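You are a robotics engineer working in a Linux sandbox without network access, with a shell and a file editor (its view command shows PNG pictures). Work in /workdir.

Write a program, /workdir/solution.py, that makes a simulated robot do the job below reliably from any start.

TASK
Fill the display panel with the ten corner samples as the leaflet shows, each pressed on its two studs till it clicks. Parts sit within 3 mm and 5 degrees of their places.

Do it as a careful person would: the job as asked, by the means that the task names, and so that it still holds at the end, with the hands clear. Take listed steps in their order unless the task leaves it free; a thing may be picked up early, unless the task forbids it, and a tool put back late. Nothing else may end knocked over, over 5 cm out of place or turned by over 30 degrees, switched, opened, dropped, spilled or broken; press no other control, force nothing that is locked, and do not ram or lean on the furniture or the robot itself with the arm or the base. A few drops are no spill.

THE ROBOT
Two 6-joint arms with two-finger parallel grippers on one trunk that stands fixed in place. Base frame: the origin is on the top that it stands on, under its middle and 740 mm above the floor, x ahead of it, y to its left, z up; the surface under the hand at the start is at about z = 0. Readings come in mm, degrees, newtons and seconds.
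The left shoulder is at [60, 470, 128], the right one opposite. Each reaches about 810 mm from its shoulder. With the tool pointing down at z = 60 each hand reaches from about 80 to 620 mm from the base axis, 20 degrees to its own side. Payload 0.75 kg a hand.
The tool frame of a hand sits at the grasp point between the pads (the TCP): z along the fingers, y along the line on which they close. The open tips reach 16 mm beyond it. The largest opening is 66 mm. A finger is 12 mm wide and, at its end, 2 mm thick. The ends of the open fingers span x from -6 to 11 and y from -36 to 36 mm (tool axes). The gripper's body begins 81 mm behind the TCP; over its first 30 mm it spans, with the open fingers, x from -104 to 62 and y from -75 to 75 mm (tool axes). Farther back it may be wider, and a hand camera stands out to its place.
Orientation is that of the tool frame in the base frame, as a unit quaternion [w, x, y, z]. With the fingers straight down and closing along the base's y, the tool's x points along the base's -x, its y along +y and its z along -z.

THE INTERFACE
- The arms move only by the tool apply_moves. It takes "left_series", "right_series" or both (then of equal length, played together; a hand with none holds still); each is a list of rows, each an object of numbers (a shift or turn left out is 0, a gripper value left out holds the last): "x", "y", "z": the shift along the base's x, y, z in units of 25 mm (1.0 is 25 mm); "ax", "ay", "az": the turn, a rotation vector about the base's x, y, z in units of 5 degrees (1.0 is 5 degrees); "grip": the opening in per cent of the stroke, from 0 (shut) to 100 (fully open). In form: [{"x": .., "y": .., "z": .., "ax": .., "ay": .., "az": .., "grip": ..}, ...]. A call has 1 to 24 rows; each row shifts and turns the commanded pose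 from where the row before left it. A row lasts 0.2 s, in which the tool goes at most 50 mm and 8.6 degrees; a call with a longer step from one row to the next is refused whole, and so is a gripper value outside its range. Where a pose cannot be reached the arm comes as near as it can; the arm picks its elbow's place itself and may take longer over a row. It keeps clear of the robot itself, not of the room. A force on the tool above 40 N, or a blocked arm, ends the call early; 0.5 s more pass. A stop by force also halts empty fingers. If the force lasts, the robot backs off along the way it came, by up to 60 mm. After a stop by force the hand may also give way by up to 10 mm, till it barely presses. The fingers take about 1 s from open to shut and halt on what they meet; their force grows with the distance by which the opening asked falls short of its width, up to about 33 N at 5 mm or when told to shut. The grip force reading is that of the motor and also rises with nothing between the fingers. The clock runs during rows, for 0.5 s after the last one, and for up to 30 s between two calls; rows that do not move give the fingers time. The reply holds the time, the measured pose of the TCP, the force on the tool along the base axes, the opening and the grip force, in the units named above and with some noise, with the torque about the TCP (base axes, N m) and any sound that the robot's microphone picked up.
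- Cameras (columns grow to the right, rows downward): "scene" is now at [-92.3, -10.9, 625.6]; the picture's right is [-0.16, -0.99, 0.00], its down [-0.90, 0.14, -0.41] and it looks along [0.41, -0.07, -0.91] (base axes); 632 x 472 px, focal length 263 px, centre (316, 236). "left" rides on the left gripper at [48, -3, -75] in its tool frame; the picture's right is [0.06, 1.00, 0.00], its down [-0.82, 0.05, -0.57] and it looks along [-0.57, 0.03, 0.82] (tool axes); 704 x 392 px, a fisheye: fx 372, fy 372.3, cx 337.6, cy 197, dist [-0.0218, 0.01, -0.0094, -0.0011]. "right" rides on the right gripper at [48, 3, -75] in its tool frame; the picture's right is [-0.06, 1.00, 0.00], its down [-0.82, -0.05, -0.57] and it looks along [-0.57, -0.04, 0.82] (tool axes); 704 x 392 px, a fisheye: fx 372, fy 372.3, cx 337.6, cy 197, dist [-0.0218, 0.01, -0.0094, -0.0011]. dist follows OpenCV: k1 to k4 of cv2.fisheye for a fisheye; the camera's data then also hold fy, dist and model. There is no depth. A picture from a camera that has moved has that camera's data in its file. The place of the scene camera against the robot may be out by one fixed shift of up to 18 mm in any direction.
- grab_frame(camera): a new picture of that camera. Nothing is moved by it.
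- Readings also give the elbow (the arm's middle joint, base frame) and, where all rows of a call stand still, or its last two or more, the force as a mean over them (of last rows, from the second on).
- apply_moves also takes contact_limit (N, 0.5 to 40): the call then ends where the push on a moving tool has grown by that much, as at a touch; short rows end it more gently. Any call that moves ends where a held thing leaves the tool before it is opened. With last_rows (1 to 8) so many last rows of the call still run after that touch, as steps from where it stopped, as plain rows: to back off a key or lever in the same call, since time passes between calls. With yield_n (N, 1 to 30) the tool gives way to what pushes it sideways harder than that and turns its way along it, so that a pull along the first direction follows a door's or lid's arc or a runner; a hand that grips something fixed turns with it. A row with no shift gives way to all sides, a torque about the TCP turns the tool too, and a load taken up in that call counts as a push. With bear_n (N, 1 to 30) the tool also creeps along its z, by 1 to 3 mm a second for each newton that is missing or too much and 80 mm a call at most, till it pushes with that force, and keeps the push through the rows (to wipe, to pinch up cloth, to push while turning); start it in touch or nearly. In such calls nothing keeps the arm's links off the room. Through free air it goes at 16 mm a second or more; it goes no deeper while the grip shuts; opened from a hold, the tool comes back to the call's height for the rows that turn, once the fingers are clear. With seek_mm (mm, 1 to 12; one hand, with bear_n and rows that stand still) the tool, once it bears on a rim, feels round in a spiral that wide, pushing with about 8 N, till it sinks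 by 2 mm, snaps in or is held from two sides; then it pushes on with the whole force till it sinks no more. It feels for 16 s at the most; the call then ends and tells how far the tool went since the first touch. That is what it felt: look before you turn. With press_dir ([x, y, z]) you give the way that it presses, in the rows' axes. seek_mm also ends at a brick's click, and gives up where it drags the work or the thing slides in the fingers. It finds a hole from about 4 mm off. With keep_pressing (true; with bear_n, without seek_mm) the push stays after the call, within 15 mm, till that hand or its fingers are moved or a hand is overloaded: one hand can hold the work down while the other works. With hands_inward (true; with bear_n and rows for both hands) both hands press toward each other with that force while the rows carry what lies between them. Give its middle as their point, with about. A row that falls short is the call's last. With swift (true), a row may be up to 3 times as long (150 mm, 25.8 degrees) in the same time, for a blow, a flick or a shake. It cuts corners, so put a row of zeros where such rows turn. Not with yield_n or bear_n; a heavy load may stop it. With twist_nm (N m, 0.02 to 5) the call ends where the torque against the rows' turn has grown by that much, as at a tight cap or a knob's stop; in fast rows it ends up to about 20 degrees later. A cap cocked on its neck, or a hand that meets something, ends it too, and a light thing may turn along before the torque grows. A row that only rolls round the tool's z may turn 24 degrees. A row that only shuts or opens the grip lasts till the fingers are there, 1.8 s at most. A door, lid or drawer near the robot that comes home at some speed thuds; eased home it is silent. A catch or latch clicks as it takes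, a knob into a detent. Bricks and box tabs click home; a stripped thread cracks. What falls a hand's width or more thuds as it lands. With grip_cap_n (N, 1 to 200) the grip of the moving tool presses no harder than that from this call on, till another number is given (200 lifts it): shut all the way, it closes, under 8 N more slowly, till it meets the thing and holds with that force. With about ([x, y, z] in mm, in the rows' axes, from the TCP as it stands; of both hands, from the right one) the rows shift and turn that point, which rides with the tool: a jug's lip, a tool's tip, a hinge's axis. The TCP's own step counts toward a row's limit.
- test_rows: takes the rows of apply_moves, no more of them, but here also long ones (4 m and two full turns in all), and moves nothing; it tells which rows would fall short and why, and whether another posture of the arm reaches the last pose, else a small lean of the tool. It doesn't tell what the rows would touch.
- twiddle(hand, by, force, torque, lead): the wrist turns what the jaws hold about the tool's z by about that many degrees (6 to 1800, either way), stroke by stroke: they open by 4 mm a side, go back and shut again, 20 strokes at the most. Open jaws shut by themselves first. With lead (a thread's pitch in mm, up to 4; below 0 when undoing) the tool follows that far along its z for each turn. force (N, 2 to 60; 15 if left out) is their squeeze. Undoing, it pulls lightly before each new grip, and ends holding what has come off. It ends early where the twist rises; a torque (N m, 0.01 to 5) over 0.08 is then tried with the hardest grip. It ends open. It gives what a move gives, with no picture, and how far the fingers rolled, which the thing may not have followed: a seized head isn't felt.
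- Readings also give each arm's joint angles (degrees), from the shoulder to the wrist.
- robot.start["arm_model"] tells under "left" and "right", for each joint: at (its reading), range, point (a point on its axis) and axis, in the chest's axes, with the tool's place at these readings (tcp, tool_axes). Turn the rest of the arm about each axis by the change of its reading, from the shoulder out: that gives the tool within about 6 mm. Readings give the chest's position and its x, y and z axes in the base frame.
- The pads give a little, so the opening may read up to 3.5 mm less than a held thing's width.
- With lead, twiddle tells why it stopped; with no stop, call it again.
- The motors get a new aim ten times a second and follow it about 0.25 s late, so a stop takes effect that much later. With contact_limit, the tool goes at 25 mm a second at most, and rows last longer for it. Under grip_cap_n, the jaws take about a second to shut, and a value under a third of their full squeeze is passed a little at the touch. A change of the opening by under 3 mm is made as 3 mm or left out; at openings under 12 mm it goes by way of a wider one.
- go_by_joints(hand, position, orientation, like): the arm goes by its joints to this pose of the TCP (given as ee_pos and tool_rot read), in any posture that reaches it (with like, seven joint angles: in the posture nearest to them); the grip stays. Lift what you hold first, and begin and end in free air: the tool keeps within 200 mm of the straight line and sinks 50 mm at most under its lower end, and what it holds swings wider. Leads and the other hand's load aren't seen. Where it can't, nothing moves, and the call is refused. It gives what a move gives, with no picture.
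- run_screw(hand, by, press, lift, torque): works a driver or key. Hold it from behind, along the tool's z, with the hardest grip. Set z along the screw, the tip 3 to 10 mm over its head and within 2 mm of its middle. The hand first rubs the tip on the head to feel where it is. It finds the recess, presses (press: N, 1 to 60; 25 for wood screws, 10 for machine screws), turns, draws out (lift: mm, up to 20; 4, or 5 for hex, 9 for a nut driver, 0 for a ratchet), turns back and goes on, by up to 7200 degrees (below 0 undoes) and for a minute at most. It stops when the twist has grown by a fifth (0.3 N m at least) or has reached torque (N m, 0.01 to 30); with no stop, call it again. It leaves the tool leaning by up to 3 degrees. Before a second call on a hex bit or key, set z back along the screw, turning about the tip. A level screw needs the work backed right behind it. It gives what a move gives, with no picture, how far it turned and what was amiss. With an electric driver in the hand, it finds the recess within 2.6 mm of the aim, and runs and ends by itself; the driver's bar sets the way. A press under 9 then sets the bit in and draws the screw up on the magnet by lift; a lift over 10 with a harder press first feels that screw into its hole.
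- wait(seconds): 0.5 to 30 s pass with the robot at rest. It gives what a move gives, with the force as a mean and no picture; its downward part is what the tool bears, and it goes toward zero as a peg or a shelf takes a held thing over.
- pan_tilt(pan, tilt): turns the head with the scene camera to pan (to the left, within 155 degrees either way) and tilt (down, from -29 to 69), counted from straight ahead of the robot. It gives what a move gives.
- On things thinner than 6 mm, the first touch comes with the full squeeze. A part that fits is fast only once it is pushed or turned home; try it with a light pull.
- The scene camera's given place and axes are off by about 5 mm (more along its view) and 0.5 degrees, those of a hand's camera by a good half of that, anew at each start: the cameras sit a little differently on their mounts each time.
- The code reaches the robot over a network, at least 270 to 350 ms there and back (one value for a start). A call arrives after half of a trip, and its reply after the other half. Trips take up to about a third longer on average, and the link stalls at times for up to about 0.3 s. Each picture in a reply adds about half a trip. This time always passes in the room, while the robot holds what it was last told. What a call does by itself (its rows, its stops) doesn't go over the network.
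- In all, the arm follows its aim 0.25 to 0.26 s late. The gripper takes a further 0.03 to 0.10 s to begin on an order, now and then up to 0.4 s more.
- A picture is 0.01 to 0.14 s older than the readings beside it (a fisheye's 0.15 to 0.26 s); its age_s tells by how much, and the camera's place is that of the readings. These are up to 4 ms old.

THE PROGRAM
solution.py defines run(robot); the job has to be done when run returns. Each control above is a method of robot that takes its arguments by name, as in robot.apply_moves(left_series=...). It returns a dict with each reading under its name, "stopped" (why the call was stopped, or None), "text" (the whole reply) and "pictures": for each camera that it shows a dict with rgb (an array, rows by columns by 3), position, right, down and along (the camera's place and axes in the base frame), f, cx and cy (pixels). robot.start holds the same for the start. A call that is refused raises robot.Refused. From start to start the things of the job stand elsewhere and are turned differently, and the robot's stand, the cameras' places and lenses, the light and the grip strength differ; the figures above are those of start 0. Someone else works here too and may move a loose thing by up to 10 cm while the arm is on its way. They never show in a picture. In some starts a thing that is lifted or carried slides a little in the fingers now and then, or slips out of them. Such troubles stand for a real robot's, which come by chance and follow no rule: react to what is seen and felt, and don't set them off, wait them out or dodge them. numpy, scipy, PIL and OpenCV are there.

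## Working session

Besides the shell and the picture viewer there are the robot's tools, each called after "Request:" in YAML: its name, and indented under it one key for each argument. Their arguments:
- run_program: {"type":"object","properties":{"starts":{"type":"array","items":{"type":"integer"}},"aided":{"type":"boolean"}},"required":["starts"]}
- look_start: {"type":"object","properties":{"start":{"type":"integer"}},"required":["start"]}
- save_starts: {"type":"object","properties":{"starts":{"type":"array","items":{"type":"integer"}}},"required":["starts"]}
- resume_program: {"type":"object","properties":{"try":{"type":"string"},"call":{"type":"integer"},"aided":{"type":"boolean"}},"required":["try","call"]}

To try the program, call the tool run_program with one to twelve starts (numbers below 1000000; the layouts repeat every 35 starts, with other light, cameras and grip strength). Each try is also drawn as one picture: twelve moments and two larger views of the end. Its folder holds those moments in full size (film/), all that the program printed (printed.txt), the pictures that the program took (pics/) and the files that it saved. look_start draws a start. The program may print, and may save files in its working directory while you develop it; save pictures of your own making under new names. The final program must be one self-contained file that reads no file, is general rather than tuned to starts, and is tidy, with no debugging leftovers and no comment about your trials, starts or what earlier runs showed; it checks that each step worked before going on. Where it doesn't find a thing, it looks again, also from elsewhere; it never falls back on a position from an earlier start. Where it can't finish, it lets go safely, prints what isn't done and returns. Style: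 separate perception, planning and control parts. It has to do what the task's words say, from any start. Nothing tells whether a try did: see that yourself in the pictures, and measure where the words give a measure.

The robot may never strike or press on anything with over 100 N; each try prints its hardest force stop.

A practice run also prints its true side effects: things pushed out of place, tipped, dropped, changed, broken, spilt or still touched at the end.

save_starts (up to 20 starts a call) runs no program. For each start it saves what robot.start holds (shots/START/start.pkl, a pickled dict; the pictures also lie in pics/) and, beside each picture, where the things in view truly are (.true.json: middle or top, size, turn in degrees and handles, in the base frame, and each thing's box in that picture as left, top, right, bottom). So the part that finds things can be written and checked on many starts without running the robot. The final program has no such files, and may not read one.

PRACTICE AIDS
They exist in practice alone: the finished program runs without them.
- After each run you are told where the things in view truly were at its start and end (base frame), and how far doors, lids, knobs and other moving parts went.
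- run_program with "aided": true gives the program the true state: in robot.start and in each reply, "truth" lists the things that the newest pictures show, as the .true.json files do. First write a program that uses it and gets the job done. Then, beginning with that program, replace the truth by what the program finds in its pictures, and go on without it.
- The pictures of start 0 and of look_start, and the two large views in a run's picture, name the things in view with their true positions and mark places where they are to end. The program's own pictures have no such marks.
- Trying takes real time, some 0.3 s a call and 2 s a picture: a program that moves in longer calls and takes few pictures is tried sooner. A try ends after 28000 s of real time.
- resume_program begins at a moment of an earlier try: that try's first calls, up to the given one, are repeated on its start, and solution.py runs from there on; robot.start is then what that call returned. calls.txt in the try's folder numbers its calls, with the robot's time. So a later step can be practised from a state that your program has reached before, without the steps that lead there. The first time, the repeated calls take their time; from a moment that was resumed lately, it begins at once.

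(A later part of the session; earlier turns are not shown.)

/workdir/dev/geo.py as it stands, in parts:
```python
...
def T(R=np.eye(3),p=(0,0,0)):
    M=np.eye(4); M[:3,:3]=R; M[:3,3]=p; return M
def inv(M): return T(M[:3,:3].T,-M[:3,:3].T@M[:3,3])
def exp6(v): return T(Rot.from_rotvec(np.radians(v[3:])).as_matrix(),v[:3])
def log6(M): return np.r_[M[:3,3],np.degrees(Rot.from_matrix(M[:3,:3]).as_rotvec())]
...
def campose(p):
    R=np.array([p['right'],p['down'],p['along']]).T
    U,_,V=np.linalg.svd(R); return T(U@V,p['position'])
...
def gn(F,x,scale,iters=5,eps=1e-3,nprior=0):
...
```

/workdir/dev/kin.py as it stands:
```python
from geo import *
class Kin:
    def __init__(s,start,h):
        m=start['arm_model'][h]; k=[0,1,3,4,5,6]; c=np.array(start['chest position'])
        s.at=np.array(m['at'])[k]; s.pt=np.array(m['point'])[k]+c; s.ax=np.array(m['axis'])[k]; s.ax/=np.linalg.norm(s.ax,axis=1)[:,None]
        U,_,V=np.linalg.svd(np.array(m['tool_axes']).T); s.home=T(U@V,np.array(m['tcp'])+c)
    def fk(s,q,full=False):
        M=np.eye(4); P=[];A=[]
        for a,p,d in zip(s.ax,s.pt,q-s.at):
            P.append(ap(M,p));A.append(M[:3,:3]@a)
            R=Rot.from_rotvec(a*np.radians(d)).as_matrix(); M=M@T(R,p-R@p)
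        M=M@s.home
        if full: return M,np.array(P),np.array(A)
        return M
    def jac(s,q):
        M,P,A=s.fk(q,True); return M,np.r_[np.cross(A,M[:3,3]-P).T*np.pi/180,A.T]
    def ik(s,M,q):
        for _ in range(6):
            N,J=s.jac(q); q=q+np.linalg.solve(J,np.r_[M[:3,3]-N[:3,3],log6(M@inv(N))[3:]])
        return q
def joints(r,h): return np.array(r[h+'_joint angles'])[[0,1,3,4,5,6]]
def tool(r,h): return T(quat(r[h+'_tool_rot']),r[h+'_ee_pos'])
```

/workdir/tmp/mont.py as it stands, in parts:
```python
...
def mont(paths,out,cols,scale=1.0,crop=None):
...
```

```bash
cd /workdir; cat runs/014*/printed.txt | cut -c1-170 | head -42
```

```text
left[260. 470. 200.] t 2.9  [260.7, 472.1, 208.9] err [0.7 2.1 8.9] [-0.6  0.   0.2] F [3.9, -0.1, 1.3] w 66.0 0.1 
right[ 260. -470.  200.] t 5.5  [261.0, -471.1, 205.0] err [ 1.  -1.1  5. ] [ 0.3 -0.2  0. ] F [3.9, 0.5, 0.6] w 66.0 0.1 
right[330. -80. 120.] t 11.8  [328.5, -84.2, 119.8] err [-1.5 -4.2 -0.2] [-0.6  1.9 -0.4] F [-2.8, -4.5, -1.2] w 66.0 0.1 
arrive 11.8 e [ 0.64 -0.24  0.32 -1.19 -1.64  0.41] tau [-0.17  0.5   1.59 -0.11  0.94  0.04] q [ 54.69  24.96  75.66   1.15  80.94 -80.12] 
wait 13.7 e [ 0.63 -0.35  0.66 -1.22 -1.76  0.4 ] tau [ 0.05  0.46  1.66 -0.    1.02 -0.  ] q [ 54.7   25.08  75.31   1.17  81.05 -80.11] 
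wait 15.6 e [ 0.63 -0.39  0.75 -1.22 -1.8   0.4 ] tau [-0.06  0.42  1.47 -0.07  0.9   0.03] q [ 54.71  25.12  75.23   1.17  81.1  -80.11] 
wait 17.4 e [ 0.62 -0.44  0.82 -1.22 -1.83  0.4 ] tau [ 0.03  0.36  1.33 -0.03  0.82 -0.  ] q [ 54.71  25.17  75.15   1.17  81.13 -80.1 ] 
down40 18.6 e [ 0.61 -0.32  1.54 -1.12 -2.17  0.48] tau [ 0.43 -1.02 -0.86  0.16 -0.13 -0.01] q [ 54.73  27.02  79.1    1.07  74.83 -80.18] 
wait 20.4 e [ 0.61 -0.31  1.32 -1.12 -1.96  0.49] tau [ 0.02 -0.72 -0.68 -0.01 -0.14  0.  ] q [ 54.72  27.01  79.32   1.07  74.62 -80.19] 
wait 22.3 e [ 0.62 -0.41  1.29 -1.21 -1.97  0.57] tau [ 0.03 -0.4   0.07 -0.01  0.28  0.  ] q [ 54.71  27.1   79.34   1.16  74.64 -80.27] 
wait 24.2 e [ 0.62 -0.4   1.22 -1.21 -1.91  0.57] tau [-0.09 -0.42  0.14 -0.06  0.31  0.  ] q [ 54.71  27.09  79.42   1.16  74.57 -80.27] 
down3 25.7 e [ 0.61 -0.27  1.47 -1.24 -2.18  0.67] tau [ 0.03 -0.84 -0.64 -0.   -0.03  0.  ] q [ 54.73  27.15  79.47   1.19  74.36 -80.37] 
down3 27.2 e [ 0.63 -0.27  1.28 -1.24 -1.98  0.7 ] tau [-0.13 -0.69 -0.55 -0.09 -0.02  0.01] q [ 54.71  27.34  79.95   1.19  73.69 -80.41] 
down3 28.6 e [ 0.62 -0.27  1.31 -1.24 -2.01  0.71] tau [-0.08 -1.08 -0.87  0.01 -0.12  0.03] q [ 54.71  27.53  80.22   1.2   73.24 -80.41] 
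j1 30.1 e [ 0.52 -0.55  0.95 -0.93 -1.75  1.01] tau [-0.05 -0.28  0.08 -0.07  0.16 -0.03] q [ 54.96  27.55  80.22   1.38  73.47 -80.21] 
j1 31.6 e [ 0.6  -0.72  0.48 -0.8  -1.74  1.03] tau [ 0.08  0.37  0.77 -0.02  0.37 -0.  ] q [ 55.03  27.48  80.34   1.75  73.97 -79.74] 
j1 33.2 e [ 0.57 -0.97  0.28 -0.85 -1.72  0.62] tau [ 0.06  0.85  1.18 -0.06  0.44 -0.02] q [ 55.22  27.47  80.19   2.3   74.45 -78.82] 
j1 34.7 e [ 0.6  -1.14  0.15 -0.97 -1.51  0.66] tau [ 0.04  0.99  0.99 -0.08  0.22 -0.01] q [ 55.34  27.4   79.97   2.92  74.73 -78.36] 
j1 36.2 e [ 0.52 -1.4   0.24 -0.83 -1.48  0.49] tau [ 0.01  1.12  1.   -0.07  0.17 -0.02] q [ 55.57  27.4   79.54   3.28  75.21 -77.69] 
j1 37.7 e [ 0.6  -1.62  0.6  -0.97 -2.07  0.78] tau [ 0.06  1.05  0.84 -0.08  0.09 -0.05] q [ 55.63  27.38  78.82   3.93  76.3  -77.48] 
wait 40.5 e [ 0.56 -1.59  0.74 -0.88 -2.1   0.71] tau [-0.09  0.77  0.13 -0.01 -0.21  0.  ] q [ 55.68  27.35  78.69   3.83  76.33 -77.41] 
j-1 42.0 e [ 0.44 -1.24  0.99 -1.28 -1.91  0.65] tau [-0.06  0.15 -0.78  0.05 -0.61  0.04] q [ 55.64  27.24  78.78   3.73  75.63 -77.85] 
j-1 43.5 e [ 0.41 -1.05  1.16 -1.22 -1.95  0.75] tau [ 0.07 -0.46 -1.38  0.1  -0.78 -0.01] q [ 55.53  27.31  78.96   3.17  75.18 -78.45] 
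j-1 45.0 e [ 0.39 -0.74  1.35 -1.13 -2.25  0.74] tau [ 0.24 -0.45 -0.45  0.12 -0.1  -0.02] q [ 55.4   27.24  79.12   2.58  74.98 -78.94] 
j-1 46.5 e [ 0.35 -0.53  1.41 -1.19 -2.24  0.71] tau [ 0.2  -0.82 -0.95  0.13 -0.27  0.  ] q [ 55.29  27.28  79.41   2.14  74.47 -79.42] 
j-1 48.0 e [ 0.37 -0.32  0.95 -1.22 -1.79  0.69] tau [-0.01 -0.6  -0.95  0.03 -0.36  0.  ] q [ 55.11  27.32  80.22   1.67  73.52 -79.89] 
j-1 49.4 e [ 0.34 -0.41  1.22 -1.26 -2.26  0.53] tau [ 0.04 -0.34  0.19  0.04  0.34  0.04] q [ 55.    27.66  80.3    1.21  73.48 -80.24] 
wait 52.3 e [ 0.35 -0.41  1.12 -1.26 -2.16  0.55] tau [ 0.09 -0.32  0.15  0.05  0.26 -0.03] q [ 54.98  27.66  80.4    1.21  73.38 -80.25] 
j1 53.8 e [ 0.5  -0.67  0.75 -0.88 -1.65  0.72] tau [ 0.03  0.06  0.27 -0.06  0.19 -0.04] q [ 54.99  27.67  80.42   1.33  73.37 -79.92] 
j1 55.2 e [ 0.63 -0.91  0.38 -1.09 -1.28  1.  ] tau [-0.08  0.38  0.36 -0.12  0.05 -0.04] q [ 55.01  27.66  80.44   2.04  73.51 -79.7 ] 
j1 56.8 e [ 0.71 -1.11  0.03 -0.96 -1.37  1.07] tau [ 0.05  0.76  0.87 -0.05  0.22 -0.01] q [ 55.07  27.61  80.44   2.41  74.09 -79.27] 
j1 58.2 e [ 0.5  -1.34 -0.14 -0.69 -1.2   0.86] tau [-0.19  0.83  0.44 -0.11 -0.14  0.01] q [ 55.43  27.6   80.26   2.64  74.43 -78.56] 
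j1 59.7 e [ 0.53 -1.59  0.3  -1.02 -1.63  0.66] tau [-0.01  0.95  0.68 -0.07 -0.01 -0.01] q [ 55.55  27.6   79.47   3.47  75.36 -77.86] 
j1 61.2 e [ 0.56 -1.82  0.36 -0.71 -1.81  0.69] tau [-0.    1.09  0.55 -0.11 -0.18 -0.02] q [ 55.68  27.57  79.06   3.66  76.04 -77.39] 
wait 64.2 e [ 0.56 -1.69  0.41 -0.75 -1.76  0.6 ] tau [-0.12  1.03  0.46 -0.1  -0.22 -0.03] q [ 55.67  27.44  79.02   3.7   75.98 -77.3 ] 
J-1 65.3 e [ 0.5  -0.16  1.11 -1.22 -2.04  0.48] tau [-0.32 -0.77 -0.73 -0.08 -0.14  0.01] q [ 54.83  27.41  80.41   1.17  73.26 -80.18] 
wait 66.7 e [ 0.48 -0.24  1.15 -1.08 -2.08  0.52] tau [ 0.1  -0.74 -0.72  0.08 -0.16 -0.02] q [ 54.86  27.49  80.38   1.03  73.31 -80.22] 
wait 68.1 e [ 0.47 -0.24  1.1  -1.08 -2.02  0.51] tau [ 0.03 -0.58 -0.51  0.03 -0.05  0.  ] q [ 54.87  27.5   80.42   1.03  73.25 -80.21] 
J1 69.1 e [ 0.57 -1.72  0.48 -0.79 -1.59  0.98] tau [ 0.39  0.7   0.45  0.02 -0.06 -0.02] q [ 55.66  27.48  78.94   3.74  75.82 -77.68] 
wait 70.5 e [ 0.52 -1.72  0.7  -0.79 -1.8   0.92] tau [ 0.07  1.1   0.72 -0.07 -0.05 -0.03] q [ 55.72  27.47  78.73   3.74  76.03 -77.62] 
wait 71.9 e [ 0.47 -1.72  0.8  -0.67 -1.88  0.83] tau [ 0.01  0.91  0.5  -0.07 -0.11 -0.02] q [ 55.77  27.47  78.62   3.62  76.11 -77.53] 
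J-1 73.0 e [ 0.48 -0.53  1.75 -1.25 -2.19  0.41] tau [-0.37 -0.68 -0.51 -0.1  -0.    0.05] q [ 54.86  27.78  79.77   1.2   73.42 -80.11] 
```

```bash
cd /workdir/dev; cat > kfit.py <<'E'
from kin import *
np.set_printoptions(precision=2,suppress=True,linewidth=200)
g,P=pickle.load(open('/workdir/tmp/pf.pkl','rb'))
start=pickle.load(open('../shots/1/start.pkl','rb'))
PAN=T(p=(355.3,-14.5,25))
for h in('right','left'):
    K=Kin(start,h); Q=[p for p in P if p['cam']==h]
    cam=inv(tool(start,h))@campose(start['pictures'][h]); print(log6(cam))
    for p in Q:
        p['tool']=campose(p)@inv(cam); p['q']=K.ik(p['tool'],joints(p['state'],h))
    print('fk vs reading',np.array([log6(inv(K.fk(joints(p['state'],h)))@tool(p['state'],h)) for p in Q]).std(0))
    def pred(v,p):
        M,Pt,A=K.fk(p['q'],True)
        lever=np.cross(Pt[4]-Pt,[0,0,-1.]); tq=(lever*A).sum(1)/500
        lever=np.cross(M[:3,3]-Pt[4],[0,0,-1.]); tw=(lever*A).sum(1)/200
        d=v[:6]+np.array([0,v[12]*tq[1],v[13]*tq[2],v[14]*tw[3],v[15]*tw[4],0])
        return K.fk(p['q']+d)@cam@exp6(v[6:12])
    sig=np.r_[[2]*6,[3]*3,[.35]*3,1,1,1,1,[.5]*3]
    def F(v):
        pan=exp6(np.r_[v[16:18],0,0,0,0])@PAN@exp6(np.r_[0,0,0,0,0,v[18]])
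        return np.concatenate([log6(inv(pan@inv(p['M']))@pred(v,p))/np.r_[[.3]*3,[.1]*3] for p in Q]+[v/sig])
    x,f,H=gn(F,np.zeros(19),100,5)
    print(h,x); print(f[:-19].reshape(-1,6)*np.r_[[.3]*3,[.1]*3])
E
timeout 200 python3 kfit.py
```

```text
[ 46.45   2.82 -75.87 -26.82 -28.39  90.26]
fk vs reading [0.32 0.18 0.36 0.08 0.05 0.09]
right [-1.01  0.19 -0.13  2.6   0.6  -1.47 -1.38 -0.22 -4.75 -0.46  0.15  0.07 -0.21  0.29  0.09 -0.35  0.09  0.18 -0.14]
[[-0.06 -0.26  0.06 -0.08  0.02 -0.16]
 [ 0.3   0.28 -0.08 -0.01 -0.03 -0.02]
 [ 0.14 -0.27 -0.01  0.03 -0.03 -0.02]
 [-0.13 -0.16  0.06  0.03 -0.02 -0.02]
 [-0.06  0.07 -0.12  0.02 -0.    0.02]
 [-0.01  0.08 -0.49 -0.02 -0.05  0.02]
 [-0.17 -0.15  0.13 -0.01 -0.01  0.09]
 [-0.07 -0.06  0.64  0.02 -0.03 -0.02]
 [ 0.01  0.19 -0.09  0.02  0.12  0.06]
 [ 0.04  0.23 -0.13  0.04  0.    0.03]
 [ 0.03  0.04  0.07 -0.01  0.02  0.  ]]
[ 47.58  -2.45 -73.86 -27.99 -26.3   83.59]
fk vs reading [0.24 0.2  0.26 0.04 0.06 0.05]
left [ 0.43  0.2  -0.45 -1.72  0.94  1.09  3.46  1.86  0.59  0.18  0.21  0.06  0.15 -0.05 -0.36 -0.07 -0.15  0.25 -0.02]
[[ 0.12  0.1   0.1   0.01 -0.01 -0.01]
 [-0.08  0.01 -0.04 -0.03 -0.   -0.02]
 [-0.13 -0.01  0.09 -0.01  0.02  0.01]
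 [ 0.05 -0.12 -0.15  0.02 -0.02  0.02]]
```

View /workdir/runs/014_start4/pics/004_scene.png

```text
The path /workdir/runs/014_start4/pics/004_scene.png does not exist. Please provide a valid path.
```

```bash
cd /workdir; ls; ls runs dev tmp | head -100; wc -l dev/*.py; cat solution.py
```

```text
dev
pics
runs
shots
solution.py
start0
tmp
dev:
__pycache__
geo.py
kfit.py
kin.py
panelfit.py
xlib.py

runs:
002_start1
004_start0
005_start1
006_start0
007_start0
008_start0
009_start0
010_start0
011_start0
012_start0
013_start0
014_start4

tmp:
m0.png
m1.png
m2.png
mont.py
pf.pkl
   47 dev/geo.py
   23 dev/kfit.py
   22 dev/kin.py
   87 dev/panelfit.py
   65 dev/xlib.py
  244 total
import sys; sys.path.insert(0,'/workdir/dev')
from xlib import *
from kin import *
def run(robot):
    x=Y(robot); h='right'; K=Kin(robot.start,h); np.set_printoptions(precision=2,suppress=True,linewidth=200)
    def rep(r,tag):
        x.last=r; q=K.ik(tool(r,h),joints(r,h)); qc=K.ik(T(x.cmd[h][1],x.cmd[h][0]),q)
        M,J=K.jac(q); f=np.r_[r.get(h+'_mean force',r[h+'_contact_force']),np.array(r[h+'_torque'])]
        tau=J[:3].T@f[:3]*180/np.pi/1000+J[3:].T@f[3:]
        print(tag,r['t'],'e',qc-q,'tau',tau,'q',q,r['stopped'] or '')
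    def mv(d,tag,tail=0,dR=np.eye(3),n=None):
        p,R=x.cmd[h]; rs=rows(np.array(d,float),dR,step=n or 40)
        r=robot.apply_moves(right_series=rs+[{}]*tail); x.cmd[h]=(p+d,dR@R); rep(r,tag)
    x.go('left',[260,470,200],down(0)); x.go(h,[260,-470,200],down(0)); robot.pan_tilt(pan=0,tilt=58); x.pic('scene')
    x.go(h,[330,-80,120],down(135)); rep(x.last,'arrive')
    for k in range(3): rep(robot.wait(seconds=1),'wait')
    mv([0,0,-40],'down40')
    for k in range(3): rep(robot.wait(seconds=1),'wait')
    for k in range(3): mv([0,0,-3],'down3',2)
    def jm(dq,tag,tail=2):
        q=K.ik(T(x.cmd[h][1],x.cmd[h][0]),joints(x.last,h)); M=K.fk(q+dq); mv(M[:3,3]-x.cmd[h][0],tag,tail,M[:3,:3]@x.cmd[h][1].T)
    for s in (1,-1,1):
        for k in range(6): jm(s*np.array([.15,-.25,-.35,.5,.5,.5]),f'j{s}')
        rep(robot.wait(seconds=2),'wait')
    for s in (-1,1,-1):
        jm(s*np.array([.15,-.25,-.35,.5,.5,.5])*6,f'J{s}',0)
        for k in range(2): rep(robot.wait(seconds=.5),'wait')
    r=robot.go_by_joints(hand=h,position=[330,-80,100],orientation=[0,.9239,-.3827,0]); x.cmd[h]=(np.array([330.,-80,100]),down(135)); rep(r,'gbj'); print(r['text'][-200:])
    for k in range(2): rep(robot.wait(seconds=1),'wait')
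    mv([0,0,-20],'down20',3); mv([0,0,20],'up20',3)
    x.save()
```

```bash
cd /workdir; cat dev/geo.py dev/xlib.py dev/kin.py
```

```text
import numpy as np, cv2, pickle, json, glob
from scipy.spatial.transform import Rotation as Rot
def quat(q): return Rot.from_quat([q[1],q[2],q[3],q[0]]).as_matrix()
def T(R=np.eye(3),p=(0,0,0)):
    M=np.eye(4); M[:3,:3]=R; M[:3,3]=p; return M
def inv(M): return T(M[:3,:3].T,-M[:3,:3].T@M[:3,3])
def exp6(v): return T(Rot.from_rotvec(np.radians(v[3:])).as_matrix(),v[:3])
def log6(M): return np.r_[M[:3,3],np.degrees(Rot.from_matrix(M[:3,:3]).as_rotvec())]
def ap(M,P): return np.asarray(P)@M[:3,:3].T+M[:3,3]
def campose(p):
    R=np.array([p['right'],p['down'],p['along']]).T
    U,_,V=np.linalg.svd(R); return T(U@V,p['position'])
def proj(p,Pc):
    x,y,z=Pc[...,0],Pc[...,1],Pc[...,2]
    if 'dist' in p and p.get('model')=='fisheye':
        r=np.hypot(x,y)+1e-9; th=np.arctan2(r,z); k=p['dist']; t2=th*th
        d=th*(1+t2*(k[0]+t2*(k[1]+t2*(k[2]+t2*k[3]))))
        return np.stack([p['f']*d*x/r+p['cx'],p['fy']*d*y/r+p['cy']],-1)
    return np.stack([p['f']*x/z+p['cx'],p['f']*y/z+p['cy']],-1)
def rays(p,uv):
    a=(uv[...,0]-p['cx'])/p['f']; b=(uv[...,1]-p['cy'])/p.get('fy',p['f'])
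    if p.get('model')!='fisheye': return np.stack([a,b,np.ones_like(a)],-1)
    d=np.hypot(a,b)+1e-9; th=d.copy(); k=p['dist']
    for _ in range(8):
        t2=th*th; th=d/(1+t2*(k[0]+t2*(k[1]+t2*(k[2]+t2*k[3]))))
    return np.stack([np.sin(th)*a/d,np.sin(th)*b/d,np.cos(th)],-1)
def rectify(p,C,z,x0,x1,y0,y1,s=3,img=None):
    xs=np.arange(x1,x0,-1/s); ys=np.arange(y1,y0,-1/s)
    X,Y=np.meshgrid(xs,ys,indexing='ij')
    uv=proj(p,ap(inv(C),np.stack([X,Y,np.full_like(X,z)],-1))).astype(np.float32)
    return cv2.remap(p['rgb'] if img is None else img,uv[...,0],uv[...,1],cv2.INTER_CUBIC)
def pics(run):
    L=pickle.load(open(glob.glob(f'/workdir/runs/{run}*/log.pkl')[0],'rb')); out=[]
    for t,r in L:
        if t.startswith('pic'):
            c=t.split()[1]; out.append(dict(r['pictures'][c],cam=c,state=r['state'],truth=r.get('truth'),tag=t))
    return out
def save(n,rgb): cv2.imwrite('/workdir/tmp/'+n,np.ascontiguousarray(rgb[...,::-1]))
def gn(F,x,scale,iters=5,eps=1e-3,nprior=0):
    x=np.array(x,float)
    for _ in range(iters):
        r=F(x); J=np.stack([(F(x+eps*e)-r)/eps for e in np.eye(len(x))],1)
        w=1/(1+(r/scale)**2)
        if nprior: w[-nprior:]=1
        H=J.T@(J*w[:,None])+1e-6*np.eye(len(x))
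        x=x-np.linalg.solve(H,J.T@(w*r))
    return x,F(x),H
import numpy as np, time, pickle, os, sys
from scipy.spatial.transform import Rotation as Rot
def quat(q): return Rot.from_quat([q[1],q[2],q[3],q[0]]).as_matrix()
def down(yaw,lean=0):
    return Rot.from_euler('z',yaw,degrees=True).as_matrix()@Rot.from_euler('y',180-lean,degrees=True).as_matrix()
def rows(dp,dR,grip=None,step=40,astep=8):
    rv=np.degrees(Rot.from_matrix(dR).as_rotvec())
    n=int(max(1,np.ceil(np.linalg.norm(dp)/step),np.ceil(np.linalg.norm(rv)/astep)))
    r=dict(zip('xyz',map(float,dp/n/25))); r.update(zip(('ax','ay','az'),map(float,rv/n/5)))
    if grip is not None: r['grip']=grip
    return [dict(r) for _ in range(n)]
class X:
    def __init__(s,robot):
        s.robot=robot; s.last=robot.start; s.log=[]
        if 'left_ee_pos' not in s.last: s.last=robot.wait(seconds=0.5)
        s.cmd={h:(np.array(s.last[h+'_ee_pos']),quat(s.last[h+'_tool_rot'])) for h in('left','right')}
    def show(s,r,tag,h=None):
        s.last=r; s.log.append((tag,r))
        if r['stopped'] and h: s.cmd[h]=(np.array(r[h+'_ee_pos']),quat(r[h+'_tool_rot']))
        for h in ([h] if h else ['left','right']):
            e=np.round(np.degrees(Rot.from_matrix(quat(r[h+'_tool_rot'])@s.cmd[h][1].T).as_rotvec()),1)
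            extra={k:v for k,v in r.items() if not k.startswith(('left','right','chest','head','stop')) and k not in('text','t','truth','pictures','stopped')}
            print(tag,'t',r['t'],r['stopped'] or '',r[h+'_ee_pos'],'err',np.round(r[h+'_ee_pos']-s.cmd[h][0],1),e,'F',r[h+'_contact_force'],'w',r[h+'_width'],r[h+'_gripper_force'],extra or '')
        return r
    def go(s,h,p,R=None,grip=None,step=40,tail=0,**kw):
        p0,R0=s.cmd[h]; p=np.array(p,float); R=R0 if R is None else R
        rs=rows(p-p0,R@R0.T,grip,step)+[{}]*tail
        while len(rs)>24:
            s.robot.apply_moves(**{h+'_series':rs[:24]},**kw); rs=rs[24:]
        r=s.robot.apply_moves(**{h+'_series':rs},**kw)
        s.cmd[h]=(p,R)
        return s.show(r,f'{h}{np.round(p,1)}',h)
    def pic(s,c,tag=''):
        r=s.robot.grab_frame(camera=c); s.log.append(('pic '+c+' '+tag,dict(r,state=s.last)))
        return r['pictures'][c]
    def save(s): pickle.dump(s.log,open('log.pkl','wb'))

from geo import *
import panelfit as pf
G=np.array([50.,64.,131.,37.4,22.63,1.9])
PAN=T(p=(355.3,-14.5,25))
def Rz(a): return Rot.from_euler('z',a,degrees=True).as_matrix()
class Y(X):
    def tool(s,h): return T(quat(s.last[h+'_tool_rot']),s.last[h+'_ee_pos'])
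    def settle(s,h,p,R,n=3,tol=0.7):
        for k in range(n):
            M=s.tool(h); e=np.array(p)-M[:3,3]; dR=R@M[:3,:3].T
            if np.linalg.norm(e)<tol and np.linalg.norm(Rot.from_matrix(dR).as_rotvec())<.008: break
            s.go(h,s.cmd[h][0]+e,dR@s.cmd[h][1],tail=1)
    def calib(s,h):
        p=s.pic(h); p=dict(p,ridge=pf.ridge(p),blobs=pf.studblobs(p))
        C0=campose(p); M=inv(s.E[h]@C0)@PAN if h in getattr(s,'E',{}) else pf.coarse(p,inv(C0)@PAN,G)
        M,m,f=pf.fit(p,M,G); C=PAN@inv(M)
        if not hasattr(s,'E'): s.E={}
        s.E[h]=C@inv(C0)
        print('calib',len(m['i']),len(m['si']),np.median(abs(f)).round(2),'true tool',log6(s.E[h]@s.tool(h)@inv(T(down(0)))),'d',(s.E[h]@s.tool(h))[:3,3]-s.tool(h)[:3,3])
    def tgo(s,h,p,R,grip=None,settle=0,**kw):
        M=inv(s.E[h])@T(R,p); r=s.go(h,M[:3,3],M[:3,:3],grip,**kw)
        if settle: s.settle(h,M[:3,3],M[:3,:3],settle)
        return r
    def truth(s,n):
        return [t for t in s.last['truth'] if t['name'].startswith(n)][0]
    def part(s,n):
        t=s.truth(n); a=t['yaw']+90
        return T(Rz(a+135),np.array([*t['centre'][:2],t['foot_top_z'][0]])+Rz(a)@[t['size'][1]/2,0,0])
from geo import *
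class Kin:
    def __init__(s,start,h):
        m=start['arm_model'][h]; k=[0,1,3,4,5,6]; c=np.array(start['chest position'])
        s.at=np.array(m['at'])[k]; s.pt=np.array(m['point'])[k]+c; s.ax=np.array(m['axis'])[k]; s.ax/=np.linalg.norm(s.ax,axis=1)[:,None]
        U,_,V=np.linalg.svd(np.array(m['tool_axes']).T); s.home=T(U@V,np.array(m['tcp'])+c)
    def fk(s,q,full=False):
        M=np.eye(4); P=[];A=[]
        for a,p,d in zip(s.ax,s.pt,q-s.at):
            P.append(ap(M,p));A.append(M[:3,:3]@a)
            R=Rot.from_rotvec(a*np.radians(d)).as_matrix(); M=M@T(R,p-R@p)
        M=M@s.home
        if full: return M,np.array(P),np.array(A)
        return M
    def jac(s,q):
        M,P,A=s.fk(q,True); return M,np.r_[np.cross(A,M[:3,3]-P).T*np.pi/180,A.T]
    def ik(s,M,q):
        for _ in range(6):
            N,J=s.jac(q); q=q+np.linalg.solve(J,np.r_[M[:3,3]-N[:3,3],log6(M@inv(N))[3:]])
        return q
def joints(r,h): return np.array(r[h+'_joint angles'])[[0,1,3,4,5,6]]
def tool(r,h): return T(quat(r[h+'_tool_rot']),r[h+'_ee_pos'])
```

```bash
cd /workdir; cat dev/panelfit.py dev/kfit.py tmp/mont.py
```

```text
from geo import *
from scipy.optimize import least_squares
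from scipy import ndimage as ndi
np.set_printoptions(precision=2,suppress=True,linewidth=200)
# panel frame: origin at the top surface's middle. g: pitch, col, apex0, studback, studside, studz
G0=np.array([50.,64.,131.,36.,22.5,3.])
def lines(g,n=12):
    r,c,s,t=[a.ravel() for a in np.meshgrid(np.arange(5),[1,-1],[1,-1],np.linspace(4,70,n),indexing='ij')]
    D=np.c_[-1+0*s,s,0*s]/2**.5
    return np.c_[g[2]-r*g[0],c*g[1],0*r]+t[:,None]*D,D
def studs(g):
    return np.array([[g[2]-r*g[0]-g[3],c*g[1]+s*g[4],g[5]] for r in range(5) for c in(1,-1) for s in(1,-1)])
def ridge(p):
    g=np.log(p['rgb'].astype(np.float32).mean(2)+8)
    bg=cv2.medianBlur(p['rgb'],9).astype(np.float32)
    lg=np.log(bg.mean(2)+8)
    r=cv2.GaussianBlur(lg-g,(0,0),0.8)
    ok=(bg.mean(2)>55)
    ok=cv2.erode(ok.astype(np.uint8),np.ones((7,7)))>0
    return r*ok
def studblobs(p):
    f=cv2.GaussianBlur(p['rgb'].astype(np.float32),(0,0),0.7)+6
    bg=cv2.medianBlur(p['rgb'],31).astype(np.float32)+6
    y=np.log(bg[...,2]/bg[...,0])-np.log(f[...,2]/f[...,0])
    d=np.log(bg[...,2]/f[...,2])
    m=(y>0.25)&(bg.mean(2)>55)
    m=ndi.binary_fill_holes(cv2.morphologyEx(m.astype(np.uint8),cv2.MORPH_CLOSE,np.ones((3,3))))
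    n,lab,st,c=cv2.connectedComponentsWithStats(m.astype(np.uint8))
    return np.array([c[i] for i in range(1,n) if 12<st[i,4]<400 and st[i,4]>0.55*st[i,2]*st[i,3] and max(st[i,2:4])<2.2*min(st[i,2:4])]).reshape(-1,2)
def meas(p,M,g,R):
    P,D=lines(g); Pc=ap(M,P); uv=proj(p,Pc); t=proj(p,ap(M,P+D))-uv; t/=np.linalg.norm(t,axis=1,keepdims=True); n=np.c_[-t[:,1],t[:,0]]
    s=np.arange(-R,R+.01,.5)
    prof=0
    for k in(-2,0,2):
        q=uv[:,None]+n[:,None]*s[None,:,None]+k*t[:,None]
        prof=prof+ndi.map_coordinates(p['ridge'],[q[...,1],q[...,0]],order=1)/3
    j=prof[:,1:-1].argmax(1)+1; i=np.arange(len(P))
    a,b,c=prof[i,j-1],prof[i,j],prof[i,j+1]
    off=s[j]+.5*.5*(a-c)/(a-2*b+c-1e-9)
    ok=(b>0.06)&(b>=a)&(b>=c)&(Pc[:,2]>10)
    S=proj(p,ap(M,studs(g))); B=p['blobs']
    d=np.linalg.norm(S[:,None]-B[None],axis=2) if len(B) else np.full((20,1),1e9)
    si=np.where(d.min(1)<R+1)[0]
    return dict(i=i[ok],q=(uv+n*off[:,None])[ok],n=n[ok],si=si,sq=B[d.argmin(1)[si]] if len(si) else np.zeros((0,2)))
def resid(p,M,g,m):
    P,_=lines(g)
    return np.r_[((proj(p,ap(M,P[m['i']]))-m['q'])*m['n']).sum(1),(proj(p,ap(M,studs(g)[m['si']]))-m['sq']).ravel()]
def coarse(p,M,g):
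    P,_=lines(g,8); best=(-1,None); r=cv2.GaussianBlur(np.clip(p['ridge'],0,.15),(0,0),3)
    for yaw in np.arange(-5,5.1,1):
        for dz in(-8,-4,0,4,8):
            d=np.stack(np.meshgrid(np.arange(-20,21,1.5),np.arange(-20,21,1.5),[dz]),-1).reshape(-1,3)
            Q=ap(exp6(np.r_[0,0,0,0,0,yaw]),P)[None]+d[:,None]
            uv=proj(p,ap(M,Q)).astype(np.float32)
            sc=cv2.remap(r,uv[...,0],uv[...,1],cv2.INTER_LINEAR).sum(1)
            if sc.max()>best[0]: best=(sc.max(),np.r_[d[sc.argmax()],0,0,yaw])
    return M@exp6(best[1])
def fit(p,M,g,Rs=(10,8,5,3,3)):
    for R in Rs:
        m=meas(p,M,g,R)
        x,f,_=gn(lambda v:resid(p,exp6(v)@M,g,m),np.zeros(6),R/5,4)
        M=exp6(x)@M
    return M,m,f
if __name__=='__main__':
    PAN=T(p=(357,-15,24))
    P=[p for i,p in enumerate(pics('005')) if i in(0,1,2,3,4,5,6,7,8,9,10,19,20,21,22)]
    g=G0
    for p in P:
        p['ridge']=ridge(p);p['blobs']=studblobs(p)
        M=coarse(p,inv(campose(p))@PAN,g)
        p['M'],p['m'],f=fit(p,M,g)
    for it in range(3):
        def F(v):
            gg=v[:6].copy(); gg[0]=50; gg[2]=131
            return np.concatenate([resid(dict(p,f=p['f']*(1+v[6]/100),fy=p['fy']*(1+v[6]/100),cx=p['cx']+v[7],cy=p['cy']+v[8]),exp6(v[9+6*i:15+6*i])@p['M'],gg,p['m']) for i,p in enumerate(P)]+[v[6:9]*(1e3 if it<2 else 0)])
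        x,f,_=gn(F,np.r_[g,np.zeros(3+6*len(P))],.4,6,nprior=3)
        print(x[:9],np.median(abs(f)),flush=True)
        if it==2:break
        g=x[:6].copy()
        for p in P: p['M'],p['m'],f=fit(p,p['M'],g,(5,3,3))
    ims=[]
    for p in P:
        f=resid(p,p['M'],g,p['m']); C=PAN@inv(p['M']); C0=campose(p)
        print(p['cam'],len(p['m']['i']),len(p['m']['si']),round(np.median(abs(f)),2),'dpos',C[:3,3]-C0[:3,3],'drot',log6(C@inv(C0))[3:],p['state'][p['cam']+'_joint angles'])
        ims.append(rectify(p,inv(p['M']),0,-160,160,-140,140,3))
    pickle.dump((g,P),open('/workdir/tmp/pf.pkl','wb'))
    save('m1.png',np.hstack([ims[0],ims[11]]))
from kin import *
np.set_printoptions(precision=2,suppress=True,linewidth=200)
g,P=pickle.load(open('/workdir/tmp/pf.pkl','rb'))
start=pickle.load(open('../shots/1/start.pkl','rb'))
PAN=T(p=(355.3,-14.5,25))
for h in('right','left'):
    K=Kin(start,h); Q=[p for p in P if p['cam']==h]
    cam=inv(tool(start,h))@campose(start['pictures'][h]); print(log6(cam))
    for p in Q:
        p['tool']=campose(p)@inv(cam); p['q']=K.ik(p['tool'],joints(p['state'],h))
    print('fk vs reading',np.array([log6(inv(K.fk(joints(p['state'],h)))@tool(p['state'],h)) for p in Q]).std(0))
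    def pred(v,p):
        M,Pt,A=K.fk(p['q'],True)
        lever=np.cross(Pt[4]-Pt,[0,0,-1.]); tq=(lever*A).sum(1)/500
        lever=np.cross(M[:3,3]-Pt[4],[0,0,-1.]); tw=(lever*A).sum(1)/200
        d=v[:6]+np.array([0,v[12]*tq[1],v[13]*tq[2],v[14]*tw[3],v[15]*tw[4],0])
        return K.fk(p['q']+d)@cam@exp6(v[6:12])
    sig=np.r_[[2]*6,[3]*3,[.35]*3,1,1,1,1,[.5]*3]
    def F(v):
        pan=exp6(np.r_[v[16:18],0,0,0,0])@PAN@exp6(np.r_[0,0,0,0,0,v[18]])
        return np.concatenate([log6(inv(pan@inv(p['M']))@pred(v,p))/np.r_[[.3]*3,[.1]*3] for p in Q]+[v/sig])
    x,f,H=gn(F,np.zeros(19),100,5)
    print(h,x); print(f[:-19].reshape(-1,6)*np.r_[[.3]*3,[.1]*3])
import cv2, numpy as np, sys
def mont(paths,out,cols,scale=1.0,crop=None):
    ims=[]
    for p in paths:
        im=cv2.imread(p) if isinstance(p,str) else p
        if crop: im=im[crop[1]:crop[3],crop[0]:crop[2]]
        if scale!=1: im=cv2.resize(im,None,fx=scale,fy=scale,interpolation=cv2.INTER_CUBIC if scale>1 else cv2.INTER_AREA)
        ims.append(im)
    h=max(i.shape[0] for i in ims); w=max(i.shape[1] for i in ims)
    rows=(len(ims)+cols-1)//cols
    M=np.zeros((rows*h,cols*w,3),np.uint8)
    for k,i in enumerate(ims):
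        r,c=divmod(k,cols); M[r*h:r*h+i.shape[0],c*w:c*w+i.shape[1]]=i
    cv2.imwrite(out,M)
```

View /workdir/start0/pics/000_scene.png

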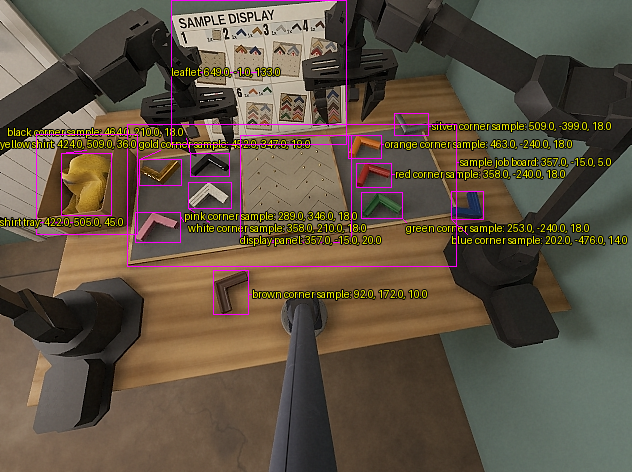

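```bash
cd /workdir; ls runs/014_start4 runs/014_start4/pics runs/005_start1/pics | head -80; cat shots/0/pics/000_scene.true.json | head -60
```

```text
runs/005_start1/pics:
000_left.json
000_left.png
000_right.json
000_right.png
000_scene.json
000_scene.png
003_right.json
003_right.png
006_right.json
006_right.png
008_right.json
008_right.png
010_right.json
010_right.png
013_right.json
013_right.png
015_right.json
015_right.png
018_right.json
018_right.png
020_right.json
020_right.png
023_right.json
023_right.png
027_right.json
027_right.png
030_right.json
030_right.png
032_right.json
032_right.png
034_right.json
034_right.png
037_right.json
037_right.png
039_right.json
039_right.png
042_right.json
042_right.png
045_right.json
045_right.png
047_right.json
047_right.png
050_scene.json
050_scene.png
052_left.json
052_left.png
055_left.json
055_left.png
057_left.json
057_left.png
060_left.json
060_left.png
062_left.json
062_left.png
065_left.json
065_left.png
068_left.json
068_left.png
071_left.json
071_left.png

runs/014_start4:
calls.txt
film
film.png
log.pkl
pics
printed.txt
solution.py

runs/014_start4/pics:
000_left.json
000_left.png
000_right.json
000_right.png
000_scene.json
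000_scene.png
005_scene.json
005_scene.png
{"time_s": 0.0, "things": [{"name": "gold corner sample", "centre": [452.0, 347.0, 19.0], "size": [107.0, 70.0, 20.0], "yaw": 98.0, "tilt": 0, "foot_top_z": [9.0, 29.0], "box": [139, 159, 181, 185]}, {"name": "black corner sample", "centre": [464.0, 210.0, 18.0], "size": [107.0, 66.0, 18.0], "yaw": -89.0, "tilt": 0, "foot_top_z": [9.0, 27.0], "box": [190, 153, 229, 176]}, {"name": "red corner sample", "centre": [358.0, -240.0, 18.0], "size": [107.0, 68.0, 18.0], "yaw": -77.0, "tilt": 0, "foot_top_z": [9.0, 27.0], "box": [356, 163, 391, 187]}, {"name": "white corner sample", "centre": [358.0, 210.0, 18.0], "size": [107.0, 69.0, 18.0], "yaw": -91.0, "tilt": 0, "foot_top_z": [9.0, 27.0], "box": [188, 182, 231, 208]}, {"name": "green corner sample", "centre": [253.0, -240.0, 18.0], "size": [107.0, 68.0, 18.0], "yaw": -92.0, "tilt": 0, "foot_top_z": [9.0, 27.0], "box": [361, 192, 402, 218]}, {"name": "blue corner sample", "centre": [202.0, -476.0, 14.0], "size": [107.0, 69.0, 19.0], "yaw": 124.0, "tilt": 10, "foot_top_z": [-7.0, 34.0], "box": [451, 191, 483, 219]}, {"name": "silver corner sample", "centre": [509.0, -399.0, 18.0], "size": [107.0, 67.0, 17.0], "yaw": 51.0, "tilt": 0, "foot_top_z": [9.0, 26.0], "box": [394, 113, 428, 135]}, {"name": "brown corner sample", "centre": [92.0, 172.0, 10.0], "size": [107.0, 70.0, 20.0], "yaw": -32.0, "tilt": 0, "foot_top_z": [0.0, 20.0], "box": [213, 270, 248, 314]}, {"name": "pink corner sample", "centre": [289.0, 346.0, 18.0], "size": [107.0, 66.0, 17.0], "yaw": -75.0, "tilt": 0, "foot_top_z": [9.0, 26.0], "box": [135, 212, 180, 242]}, {"name": "orange corner sample", "centre": [463.0, -240.0, 18.0], "size": [107.0, 69.0, 18.0], "yaw": -76.0, "tilt": 0, "foot_top_z": [9.0, 27.0], "box": [348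, 135, 381, 158]}, {"name": "display panel", "centre": [357.0, -15.0, 20.0], "size": [270.0, 305.0, 22.0], "yaw": -90.0, "tilt": 0, "foot_top_z": [9.0, 31.0], "box": [240, 135, 351, 242]}, {"name": "sample job board", "centre": [357.0, -15.0, 5.0], "size": [860.0, 330.0, 9.0], "yaw": -90.0, "tilt": 0, "foot_top_z": [0.0, 9.0], "box": [127, 124, 456, 266]}, {"name": "leaflet", "centre": [649.0, -1.0, 133.0], "size": [420.0, 193.0, 265.0], "yaw": -90.0, "tilt": 0, "foot_top_z": [0.0, 265.0], "box": [171, 0, 346, 144]}, {"name": "yellow shirt", "centre": [424.0, 509.0, 36.0], "corners": [[333.0, 453.0, 10.0], [493.0, 448.0, 12.0], [525.0, 559.0, 12.0], [345.0, 575.0, 31.0]], "top_z": 118.0, "own_corners": [[319.0, 494.0, 6.0], [408.0, 469.0, 6.0], [493.0, 448.0, 12.0], [353.0, 565.0, 5.0]], "lies_open": 0.21, "neck": [525.0, 559.0, 12.0], "box": [61, 153, 111, 215]}, {"name": "shirt tray", "centre": [422.0, 505.0, 45.0], "size": [150.0, 240.0, 90.0], "yaw": -90.0, "tilt": 0, "foot_top_z": [0.0, 90.0], "box": [36, 134, 137, 234]}]}
```

```bash
cd /workdir; python -c "
import sys; sys.path.insert(0,'tmp')
from mont import *
mont(['runs/014_start4/pics/005_scene.png'],'tmp/m0.png',1,2.0)
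mont(['runs/005_start1/pics/%s.png'%s for s in ('034_right','037_right','042_right','047_right','062_left','065_left','068_left','071_left')],'tmp/m1.png',2,1.0)
"
```

```text
(no output)
```

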